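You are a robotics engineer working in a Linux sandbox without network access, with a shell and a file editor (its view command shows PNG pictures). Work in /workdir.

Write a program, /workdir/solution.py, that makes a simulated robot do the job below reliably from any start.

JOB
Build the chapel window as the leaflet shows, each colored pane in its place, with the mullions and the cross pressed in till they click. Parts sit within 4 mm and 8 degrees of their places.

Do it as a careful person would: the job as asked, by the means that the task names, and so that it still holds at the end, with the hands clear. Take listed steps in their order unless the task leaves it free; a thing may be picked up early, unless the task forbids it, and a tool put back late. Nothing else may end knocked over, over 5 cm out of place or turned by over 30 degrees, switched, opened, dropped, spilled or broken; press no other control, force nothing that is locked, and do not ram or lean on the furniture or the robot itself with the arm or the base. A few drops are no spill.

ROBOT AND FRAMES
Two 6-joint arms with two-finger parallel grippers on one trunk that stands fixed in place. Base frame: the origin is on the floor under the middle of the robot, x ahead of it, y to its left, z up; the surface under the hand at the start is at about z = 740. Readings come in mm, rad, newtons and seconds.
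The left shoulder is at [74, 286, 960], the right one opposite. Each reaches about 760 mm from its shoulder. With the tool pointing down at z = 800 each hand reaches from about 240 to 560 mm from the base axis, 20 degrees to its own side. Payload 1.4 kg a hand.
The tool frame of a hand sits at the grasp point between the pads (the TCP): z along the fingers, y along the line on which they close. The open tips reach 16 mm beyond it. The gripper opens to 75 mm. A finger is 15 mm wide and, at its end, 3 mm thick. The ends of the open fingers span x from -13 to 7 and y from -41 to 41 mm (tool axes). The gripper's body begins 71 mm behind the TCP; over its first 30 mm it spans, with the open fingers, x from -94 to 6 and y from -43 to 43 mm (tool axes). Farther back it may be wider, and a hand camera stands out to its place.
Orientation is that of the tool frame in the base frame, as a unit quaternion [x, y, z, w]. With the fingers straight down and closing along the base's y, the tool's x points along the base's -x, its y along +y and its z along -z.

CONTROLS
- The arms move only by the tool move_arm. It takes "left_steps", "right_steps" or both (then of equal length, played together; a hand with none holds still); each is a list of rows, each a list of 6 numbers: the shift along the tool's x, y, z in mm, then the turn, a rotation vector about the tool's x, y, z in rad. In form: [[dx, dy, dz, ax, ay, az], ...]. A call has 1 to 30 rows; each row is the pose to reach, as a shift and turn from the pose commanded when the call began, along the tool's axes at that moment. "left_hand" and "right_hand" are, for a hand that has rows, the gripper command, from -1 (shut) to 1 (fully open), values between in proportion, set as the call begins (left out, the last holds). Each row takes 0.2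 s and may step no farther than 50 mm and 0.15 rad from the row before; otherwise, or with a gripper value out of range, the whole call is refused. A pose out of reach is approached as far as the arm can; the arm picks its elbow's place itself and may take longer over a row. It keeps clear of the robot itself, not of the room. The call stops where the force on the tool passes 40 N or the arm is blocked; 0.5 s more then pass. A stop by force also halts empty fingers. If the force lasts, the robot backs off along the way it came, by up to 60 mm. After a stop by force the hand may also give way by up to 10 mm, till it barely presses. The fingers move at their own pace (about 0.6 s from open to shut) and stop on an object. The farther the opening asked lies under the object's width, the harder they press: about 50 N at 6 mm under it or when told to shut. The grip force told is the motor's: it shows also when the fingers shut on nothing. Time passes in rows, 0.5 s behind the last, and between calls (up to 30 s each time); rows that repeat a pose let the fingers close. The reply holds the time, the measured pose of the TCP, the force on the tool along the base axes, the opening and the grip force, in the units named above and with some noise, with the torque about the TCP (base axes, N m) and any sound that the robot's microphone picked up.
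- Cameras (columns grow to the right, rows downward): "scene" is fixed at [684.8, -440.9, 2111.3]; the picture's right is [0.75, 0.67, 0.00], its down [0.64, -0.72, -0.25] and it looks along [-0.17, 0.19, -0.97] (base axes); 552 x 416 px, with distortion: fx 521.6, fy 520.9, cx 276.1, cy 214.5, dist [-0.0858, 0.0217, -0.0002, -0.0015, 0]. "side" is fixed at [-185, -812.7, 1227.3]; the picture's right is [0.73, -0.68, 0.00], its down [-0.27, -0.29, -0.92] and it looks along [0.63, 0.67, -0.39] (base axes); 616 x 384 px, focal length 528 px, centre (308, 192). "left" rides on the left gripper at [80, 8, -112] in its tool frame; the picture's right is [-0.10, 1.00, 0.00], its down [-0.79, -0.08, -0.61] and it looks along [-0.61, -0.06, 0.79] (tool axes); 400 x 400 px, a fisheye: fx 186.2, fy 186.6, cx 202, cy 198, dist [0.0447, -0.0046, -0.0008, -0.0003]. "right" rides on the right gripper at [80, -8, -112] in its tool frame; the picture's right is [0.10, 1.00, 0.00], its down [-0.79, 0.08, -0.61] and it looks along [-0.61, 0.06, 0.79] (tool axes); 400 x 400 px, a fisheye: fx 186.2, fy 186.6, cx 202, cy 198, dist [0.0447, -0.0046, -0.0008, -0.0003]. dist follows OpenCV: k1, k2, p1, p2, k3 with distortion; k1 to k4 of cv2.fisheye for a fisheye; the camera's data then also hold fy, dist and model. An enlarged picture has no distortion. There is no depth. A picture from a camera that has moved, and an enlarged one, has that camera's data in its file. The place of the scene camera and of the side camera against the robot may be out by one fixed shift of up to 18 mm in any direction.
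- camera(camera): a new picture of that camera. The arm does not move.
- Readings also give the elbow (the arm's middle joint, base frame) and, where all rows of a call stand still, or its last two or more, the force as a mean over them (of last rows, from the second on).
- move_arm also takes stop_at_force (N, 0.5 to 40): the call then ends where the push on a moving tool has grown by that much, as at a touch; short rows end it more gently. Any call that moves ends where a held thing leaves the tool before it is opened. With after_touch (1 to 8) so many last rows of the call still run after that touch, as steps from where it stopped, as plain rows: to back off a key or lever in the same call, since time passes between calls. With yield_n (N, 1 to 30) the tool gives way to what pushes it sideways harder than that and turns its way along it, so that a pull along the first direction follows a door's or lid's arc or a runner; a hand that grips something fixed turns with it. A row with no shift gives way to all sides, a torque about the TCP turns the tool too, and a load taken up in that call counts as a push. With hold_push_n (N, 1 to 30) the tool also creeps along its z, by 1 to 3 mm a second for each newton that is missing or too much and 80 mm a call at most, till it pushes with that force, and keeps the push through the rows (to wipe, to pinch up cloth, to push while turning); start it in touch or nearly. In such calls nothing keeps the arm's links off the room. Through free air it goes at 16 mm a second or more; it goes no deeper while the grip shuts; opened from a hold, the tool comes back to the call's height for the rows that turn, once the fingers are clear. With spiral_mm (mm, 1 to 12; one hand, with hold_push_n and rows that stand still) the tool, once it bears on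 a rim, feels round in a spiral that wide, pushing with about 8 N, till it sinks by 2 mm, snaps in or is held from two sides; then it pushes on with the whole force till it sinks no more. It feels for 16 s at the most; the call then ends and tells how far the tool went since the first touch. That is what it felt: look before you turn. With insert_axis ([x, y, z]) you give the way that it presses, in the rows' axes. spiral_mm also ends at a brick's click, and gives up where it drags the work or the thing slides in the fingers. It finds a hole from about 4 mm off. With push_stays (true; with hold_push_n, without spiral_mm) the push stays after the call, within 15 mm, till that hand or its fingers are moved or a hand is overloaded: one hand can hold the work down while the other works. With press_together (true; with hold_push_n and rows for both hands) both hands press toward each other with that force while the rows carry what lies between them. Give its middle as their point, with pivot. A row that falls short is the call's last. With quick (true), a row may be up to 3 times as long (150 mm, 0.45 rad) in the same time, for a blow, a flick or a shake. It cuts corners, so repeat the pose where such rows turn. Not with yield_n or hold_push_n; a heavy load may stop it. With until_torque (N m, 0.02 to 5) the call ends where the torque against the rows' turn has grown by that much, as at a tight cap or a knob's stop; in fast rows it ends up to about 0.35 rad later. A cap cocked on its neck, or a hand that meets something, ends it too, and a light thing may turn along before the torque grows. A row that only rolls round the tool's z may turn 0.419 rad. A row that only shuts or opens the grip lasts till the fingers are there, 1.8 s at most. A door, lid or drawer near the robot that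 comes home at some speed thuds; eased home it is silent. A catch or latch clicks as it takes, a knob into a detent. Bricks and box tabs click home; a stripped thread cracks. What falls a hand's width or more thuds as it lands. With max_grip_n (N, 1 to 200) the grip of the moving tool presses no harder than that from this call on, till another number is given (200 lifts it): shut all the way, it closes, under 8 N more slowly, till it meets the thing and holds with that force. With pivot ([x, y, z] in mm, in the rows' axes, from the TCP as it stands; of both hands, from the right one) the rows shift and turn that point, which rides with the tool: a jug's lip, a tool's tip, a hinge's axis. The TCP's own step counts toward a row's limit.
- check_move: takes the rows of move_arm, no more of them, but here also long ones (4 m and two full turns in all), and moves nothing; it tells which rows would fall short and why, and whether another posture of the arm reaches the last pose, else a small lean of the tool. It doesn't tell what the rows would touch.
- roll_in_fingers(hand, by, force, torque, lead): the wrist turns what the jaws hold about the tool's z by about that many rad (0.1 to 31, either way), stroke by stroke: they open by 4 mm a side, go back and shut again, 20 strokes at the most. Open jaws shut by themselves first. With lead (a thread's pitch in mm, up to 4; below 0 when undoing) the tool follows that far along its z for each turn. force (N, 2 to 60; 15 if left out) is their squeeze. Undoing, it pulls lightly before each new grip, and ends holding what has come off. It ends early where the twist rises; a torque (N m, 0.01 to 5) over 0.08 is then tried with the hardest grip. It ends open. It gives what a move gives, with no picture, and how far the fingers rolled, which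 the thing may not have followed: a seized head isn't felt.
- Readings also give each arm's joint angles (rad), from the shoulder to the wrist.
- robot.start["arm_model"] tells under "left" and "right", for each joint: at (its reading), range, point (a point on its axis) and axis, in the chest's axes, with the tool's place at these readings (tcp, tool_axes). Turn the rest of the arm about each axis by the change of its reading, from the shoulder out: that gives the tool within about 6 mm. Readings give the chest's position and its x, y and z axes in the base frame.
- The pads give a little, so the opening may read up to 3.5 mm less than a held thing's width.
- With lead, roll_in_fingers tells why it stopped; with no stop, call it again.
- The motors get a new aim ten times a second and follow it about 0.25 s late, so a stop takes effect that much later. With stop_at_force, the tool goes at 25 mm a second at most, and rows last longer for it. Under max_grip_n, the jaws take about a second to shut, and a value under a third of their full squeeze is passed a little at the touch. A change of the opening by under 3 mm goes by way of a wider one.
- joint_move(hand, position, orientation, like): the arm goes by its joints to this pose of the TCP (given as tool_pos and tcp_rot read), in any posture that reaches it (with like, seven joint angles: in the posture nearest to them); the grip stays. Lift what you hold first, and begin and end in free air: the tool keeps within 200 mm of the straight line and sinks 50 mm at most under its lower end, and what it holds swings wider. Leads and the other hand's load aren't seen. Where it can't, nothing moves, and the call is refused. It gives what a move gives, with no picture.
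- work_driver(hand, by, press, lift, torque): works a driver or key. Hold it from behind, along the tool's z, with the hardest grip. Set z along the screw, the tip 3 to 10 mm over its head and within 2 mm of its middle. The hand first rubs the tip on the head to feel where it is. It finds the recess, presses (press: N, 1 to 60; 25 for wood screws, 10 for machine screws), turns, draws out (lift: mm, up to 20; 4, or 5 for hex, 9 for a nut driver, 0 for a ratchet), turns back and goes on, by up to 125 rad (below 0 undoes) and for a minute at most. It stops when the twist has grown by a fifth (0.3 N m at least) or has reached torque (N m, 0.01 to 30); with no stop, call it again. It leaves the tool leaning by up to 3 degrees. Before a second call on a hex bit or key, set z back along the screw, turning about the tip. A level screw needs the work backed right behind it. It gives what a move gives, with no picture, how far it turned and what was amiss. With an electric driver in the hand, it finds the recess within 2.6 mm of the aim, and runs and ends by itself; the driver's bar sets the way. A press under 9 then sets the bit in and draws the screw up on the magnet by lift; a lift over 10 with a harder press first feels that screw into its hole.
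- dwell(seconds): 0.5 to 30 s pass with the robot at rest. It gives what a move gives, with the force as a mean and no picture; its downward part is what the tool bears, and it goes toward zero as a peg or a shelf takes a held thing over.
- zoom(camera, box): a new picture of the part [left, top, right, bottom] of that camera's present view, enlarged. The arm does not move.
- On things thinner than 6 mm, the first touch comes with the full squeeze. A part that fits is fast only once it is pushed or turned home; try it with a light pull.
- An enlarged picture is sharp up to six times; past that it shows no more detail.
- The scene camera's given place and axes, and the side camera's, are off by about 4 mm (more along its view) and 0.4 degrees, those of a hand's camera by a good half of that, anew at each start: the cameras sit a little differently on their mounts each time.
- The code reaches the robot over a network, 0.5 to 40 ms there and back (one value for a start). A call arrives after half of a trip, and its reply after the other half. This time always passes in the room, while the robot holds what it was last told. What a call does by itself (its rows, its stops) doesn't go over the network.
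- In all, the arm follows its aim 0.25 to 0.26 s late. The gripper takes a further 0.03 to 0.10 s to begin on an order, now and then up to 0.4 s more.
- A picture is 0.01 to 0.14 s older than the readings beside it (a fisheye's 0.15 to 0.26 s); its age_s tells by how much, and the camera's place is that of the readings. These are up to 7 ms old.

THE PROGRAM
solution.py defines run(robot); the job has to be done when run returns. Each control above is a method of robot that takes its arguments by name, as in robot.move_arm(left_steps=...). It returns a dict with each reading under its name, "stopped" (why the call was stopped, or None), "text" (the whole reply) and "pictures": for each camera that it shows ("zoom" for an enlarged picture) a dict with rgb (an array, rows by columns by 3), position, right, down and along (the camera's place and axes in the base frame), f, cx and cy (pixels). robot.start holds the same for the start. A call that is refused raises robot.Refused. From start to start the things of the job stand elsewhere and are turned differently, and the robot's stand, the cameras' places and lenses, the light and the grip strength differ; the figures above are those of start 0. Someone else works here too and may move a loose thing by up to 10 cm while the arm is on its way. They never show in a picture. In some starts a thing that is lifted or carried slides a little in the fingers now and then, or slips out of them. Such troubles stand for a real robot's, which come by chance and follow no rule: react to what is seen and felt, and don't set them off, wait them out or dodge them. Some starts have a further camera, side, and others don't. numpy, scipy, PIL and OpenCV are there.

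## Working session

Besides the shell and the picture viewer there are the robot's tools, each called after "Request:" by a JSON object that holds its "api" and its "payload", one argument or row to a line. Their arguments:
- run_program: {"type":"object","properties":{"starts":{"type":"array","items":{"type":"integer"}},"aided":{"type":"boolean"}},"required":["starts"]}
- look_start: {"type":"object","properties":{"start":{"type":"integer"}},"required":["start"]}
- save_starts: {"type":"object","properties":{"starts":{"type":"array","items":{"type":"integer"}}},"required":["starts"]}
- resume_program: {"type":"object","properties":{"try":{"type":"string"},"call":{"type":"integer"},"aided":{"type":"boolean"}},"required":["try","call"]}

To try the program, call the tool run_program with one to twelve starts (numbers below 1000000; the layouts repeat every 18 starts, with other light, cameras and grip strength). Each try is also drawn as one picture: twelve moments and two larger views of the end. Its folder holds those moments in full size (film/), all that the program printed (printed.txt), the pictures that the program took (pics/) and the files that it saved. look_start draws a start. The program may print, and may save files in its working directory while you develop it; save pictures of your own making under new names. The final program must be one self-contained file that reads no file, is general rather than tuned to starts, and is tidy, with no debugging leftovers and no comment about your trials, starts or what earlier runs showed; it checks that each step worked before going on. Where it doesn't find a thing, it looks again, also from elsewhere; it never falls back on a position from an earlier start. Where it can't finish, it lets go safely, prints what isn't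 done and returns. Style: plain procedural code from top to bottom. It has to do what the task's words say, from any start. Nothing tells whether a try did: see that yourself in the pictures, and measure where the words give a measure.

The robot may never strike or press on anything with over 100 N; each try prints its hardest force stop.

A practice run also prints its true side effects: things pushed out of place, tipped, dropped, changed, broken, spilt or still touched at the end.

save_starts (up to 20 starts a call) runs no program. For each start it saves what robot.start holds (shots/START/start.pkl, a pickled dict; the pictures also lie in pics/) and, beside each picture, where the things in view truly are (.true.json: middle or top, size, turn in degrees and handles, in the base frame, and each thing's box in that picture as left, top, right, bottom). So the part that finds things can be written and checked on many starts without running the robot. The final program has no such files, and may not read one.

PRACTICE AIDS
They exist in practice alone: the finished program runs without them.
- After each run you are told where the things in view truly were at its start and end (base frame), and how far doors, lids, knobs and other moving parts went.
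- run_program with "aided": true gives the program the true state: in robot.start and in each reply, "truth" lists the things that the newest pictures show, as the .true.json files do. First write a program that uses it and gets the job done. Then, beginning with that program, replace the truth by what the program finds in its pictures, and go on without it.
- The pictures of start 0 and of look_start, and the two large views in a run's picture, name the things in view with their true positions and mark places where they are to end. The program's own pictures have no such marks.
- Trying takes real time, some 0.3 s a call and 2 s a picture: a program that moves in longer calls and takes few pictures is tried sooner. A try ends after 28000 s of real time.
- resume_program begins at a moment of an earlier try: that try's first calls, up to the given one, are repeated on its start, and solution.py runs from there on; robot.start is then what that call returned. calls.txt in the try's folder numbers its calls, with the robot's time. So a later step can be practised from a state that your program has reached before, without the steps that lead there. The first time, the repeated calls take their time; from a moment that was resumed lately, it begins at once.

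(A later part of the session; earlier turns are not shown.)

View /workdir/v/a.png

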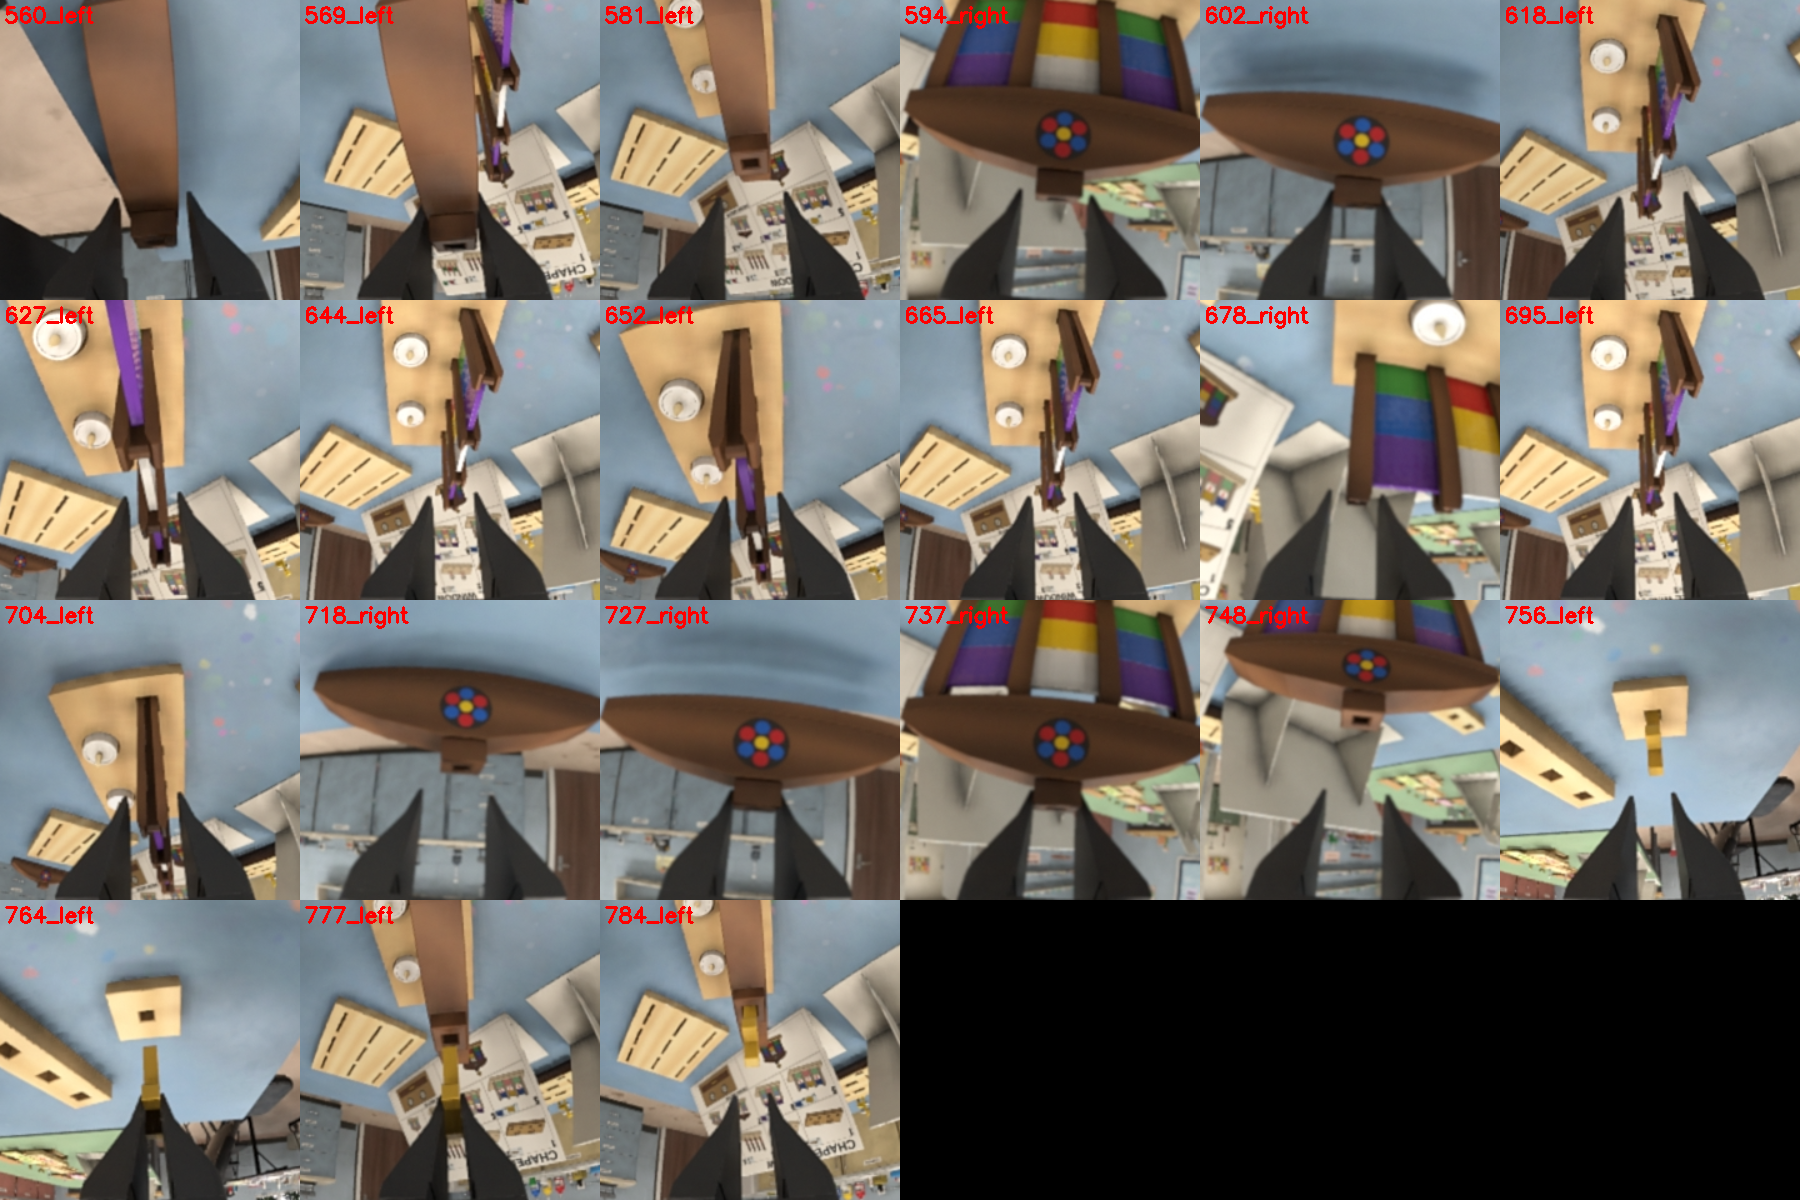

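View /workdir/v/b.png

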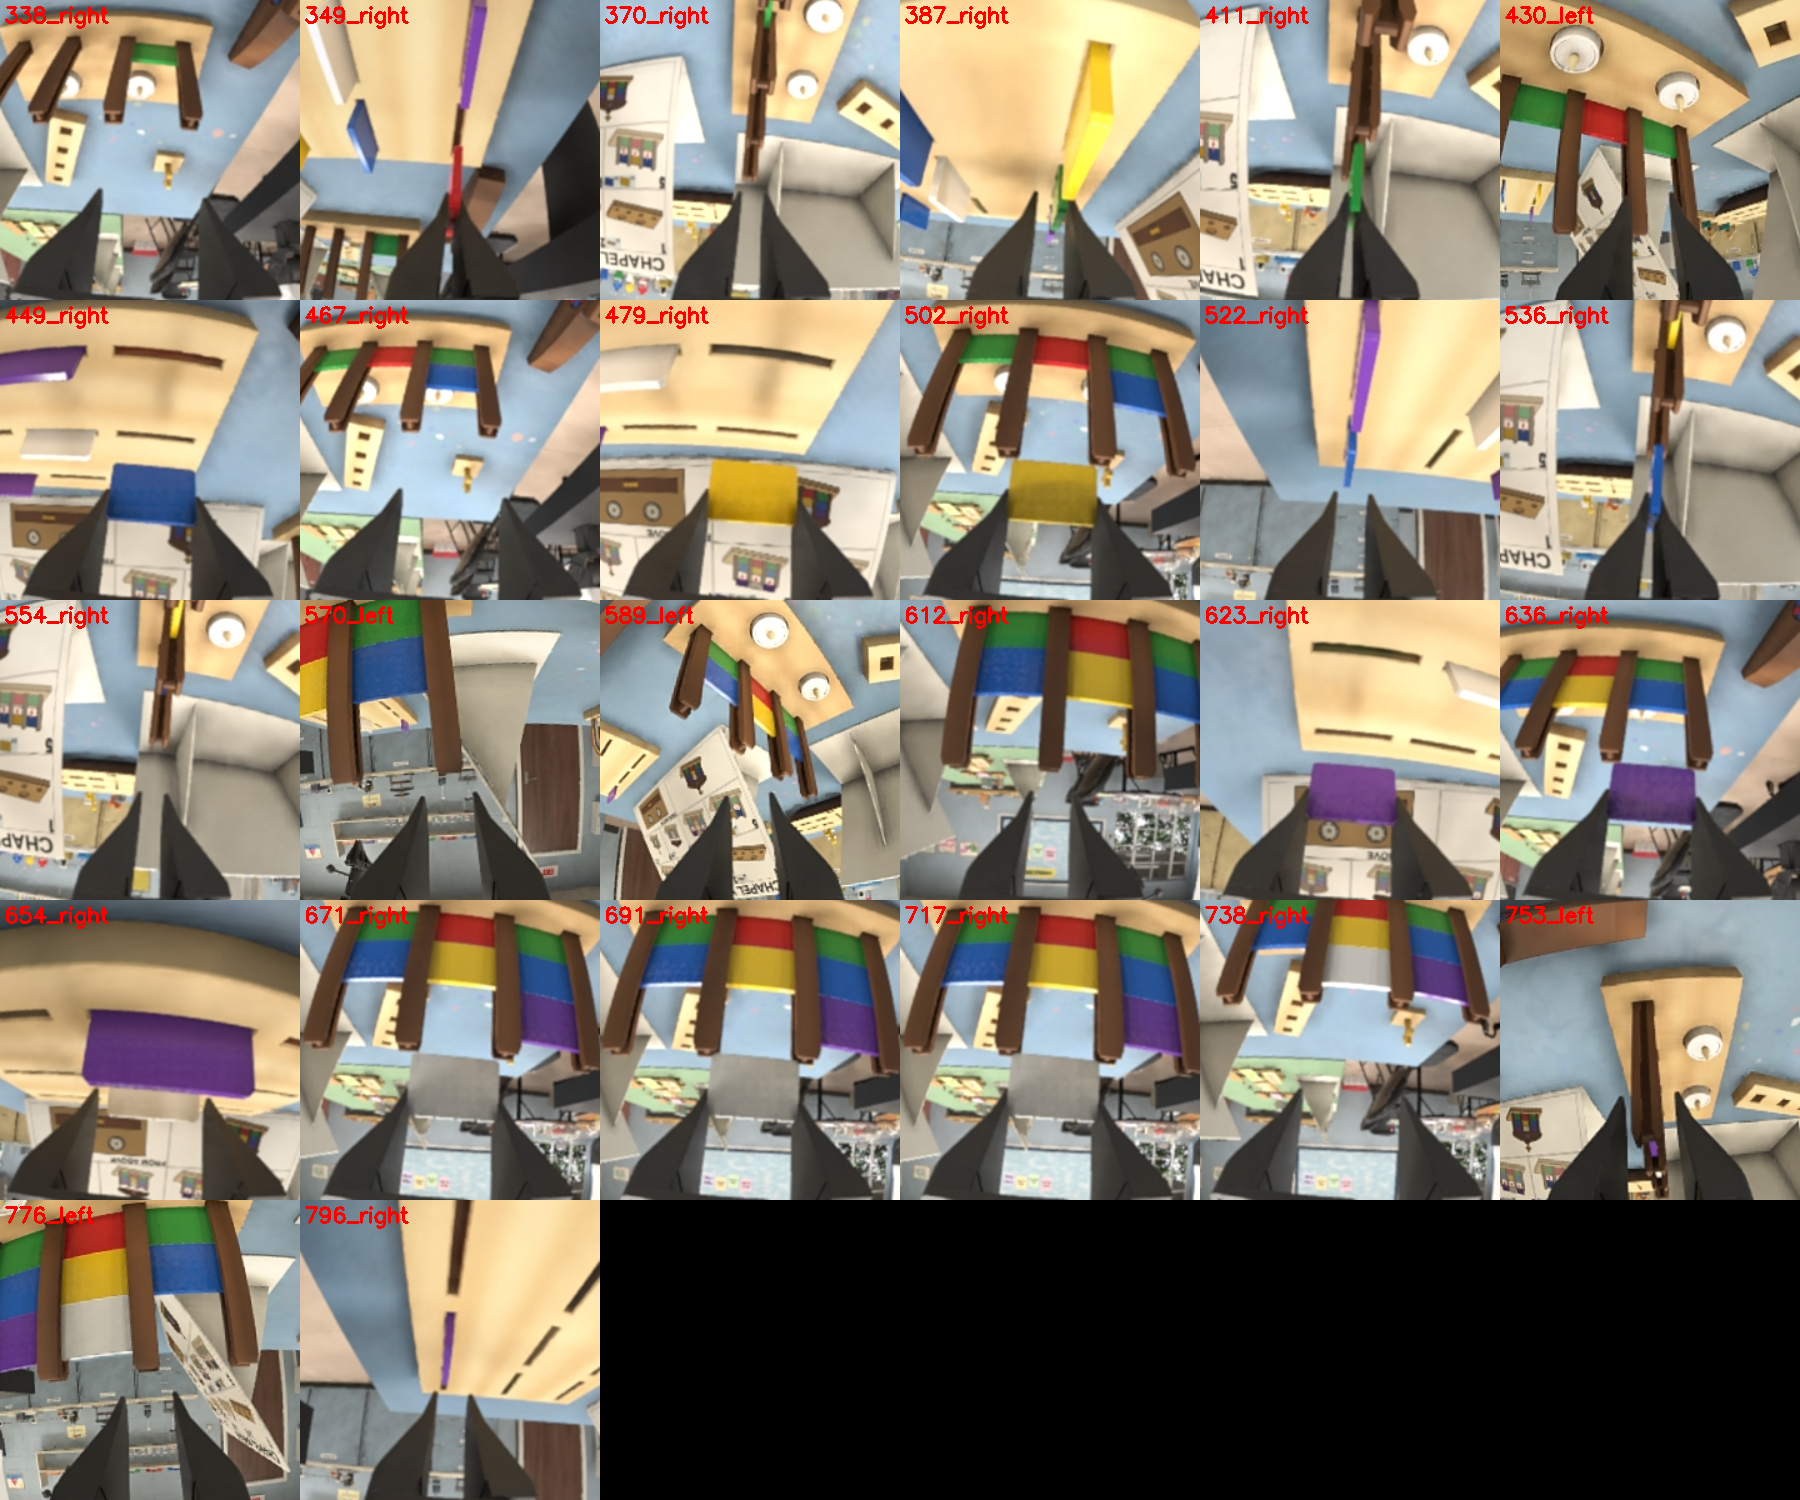

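```bash
cd /workdir; cmp solution.py runs/042_start223/solution.py && echo same; grep -nE "open\(|pickle|truth|imwrite|imread|np\.load|np\.save|import os|sleep" solution.py; grep -nE "^(import|from) " solution.py; grep -niE "#.*(trial|earlier run|start [0-9]|debug|todo)" solution.py; head -12 solution.py
```

```text
same
7:import itertools
8:from types import SimpleNamespace
10:import cv2
11:import numpy as np
12:from scipy.optimize import linear_sum_assignment
13:from scipy.spatial import ConvexHull
14:from scipy.spatial.transform import Rotation
"""Build the chapel window: tea lights, mullions, three rows of panes, gable, cross.

Every part is found in the pictures by fitting a model of its edges. The camera on the hand then
guides the hand to the part and the part to its place. Lengths are in mm, angles in rad, and
poses are 4 x 4 matrices in the base frame.
"""
import itertools
from types import SimpleNamespace

import cv2
import numpy as np
from scipy.optimize import linear_sum_assignment
```

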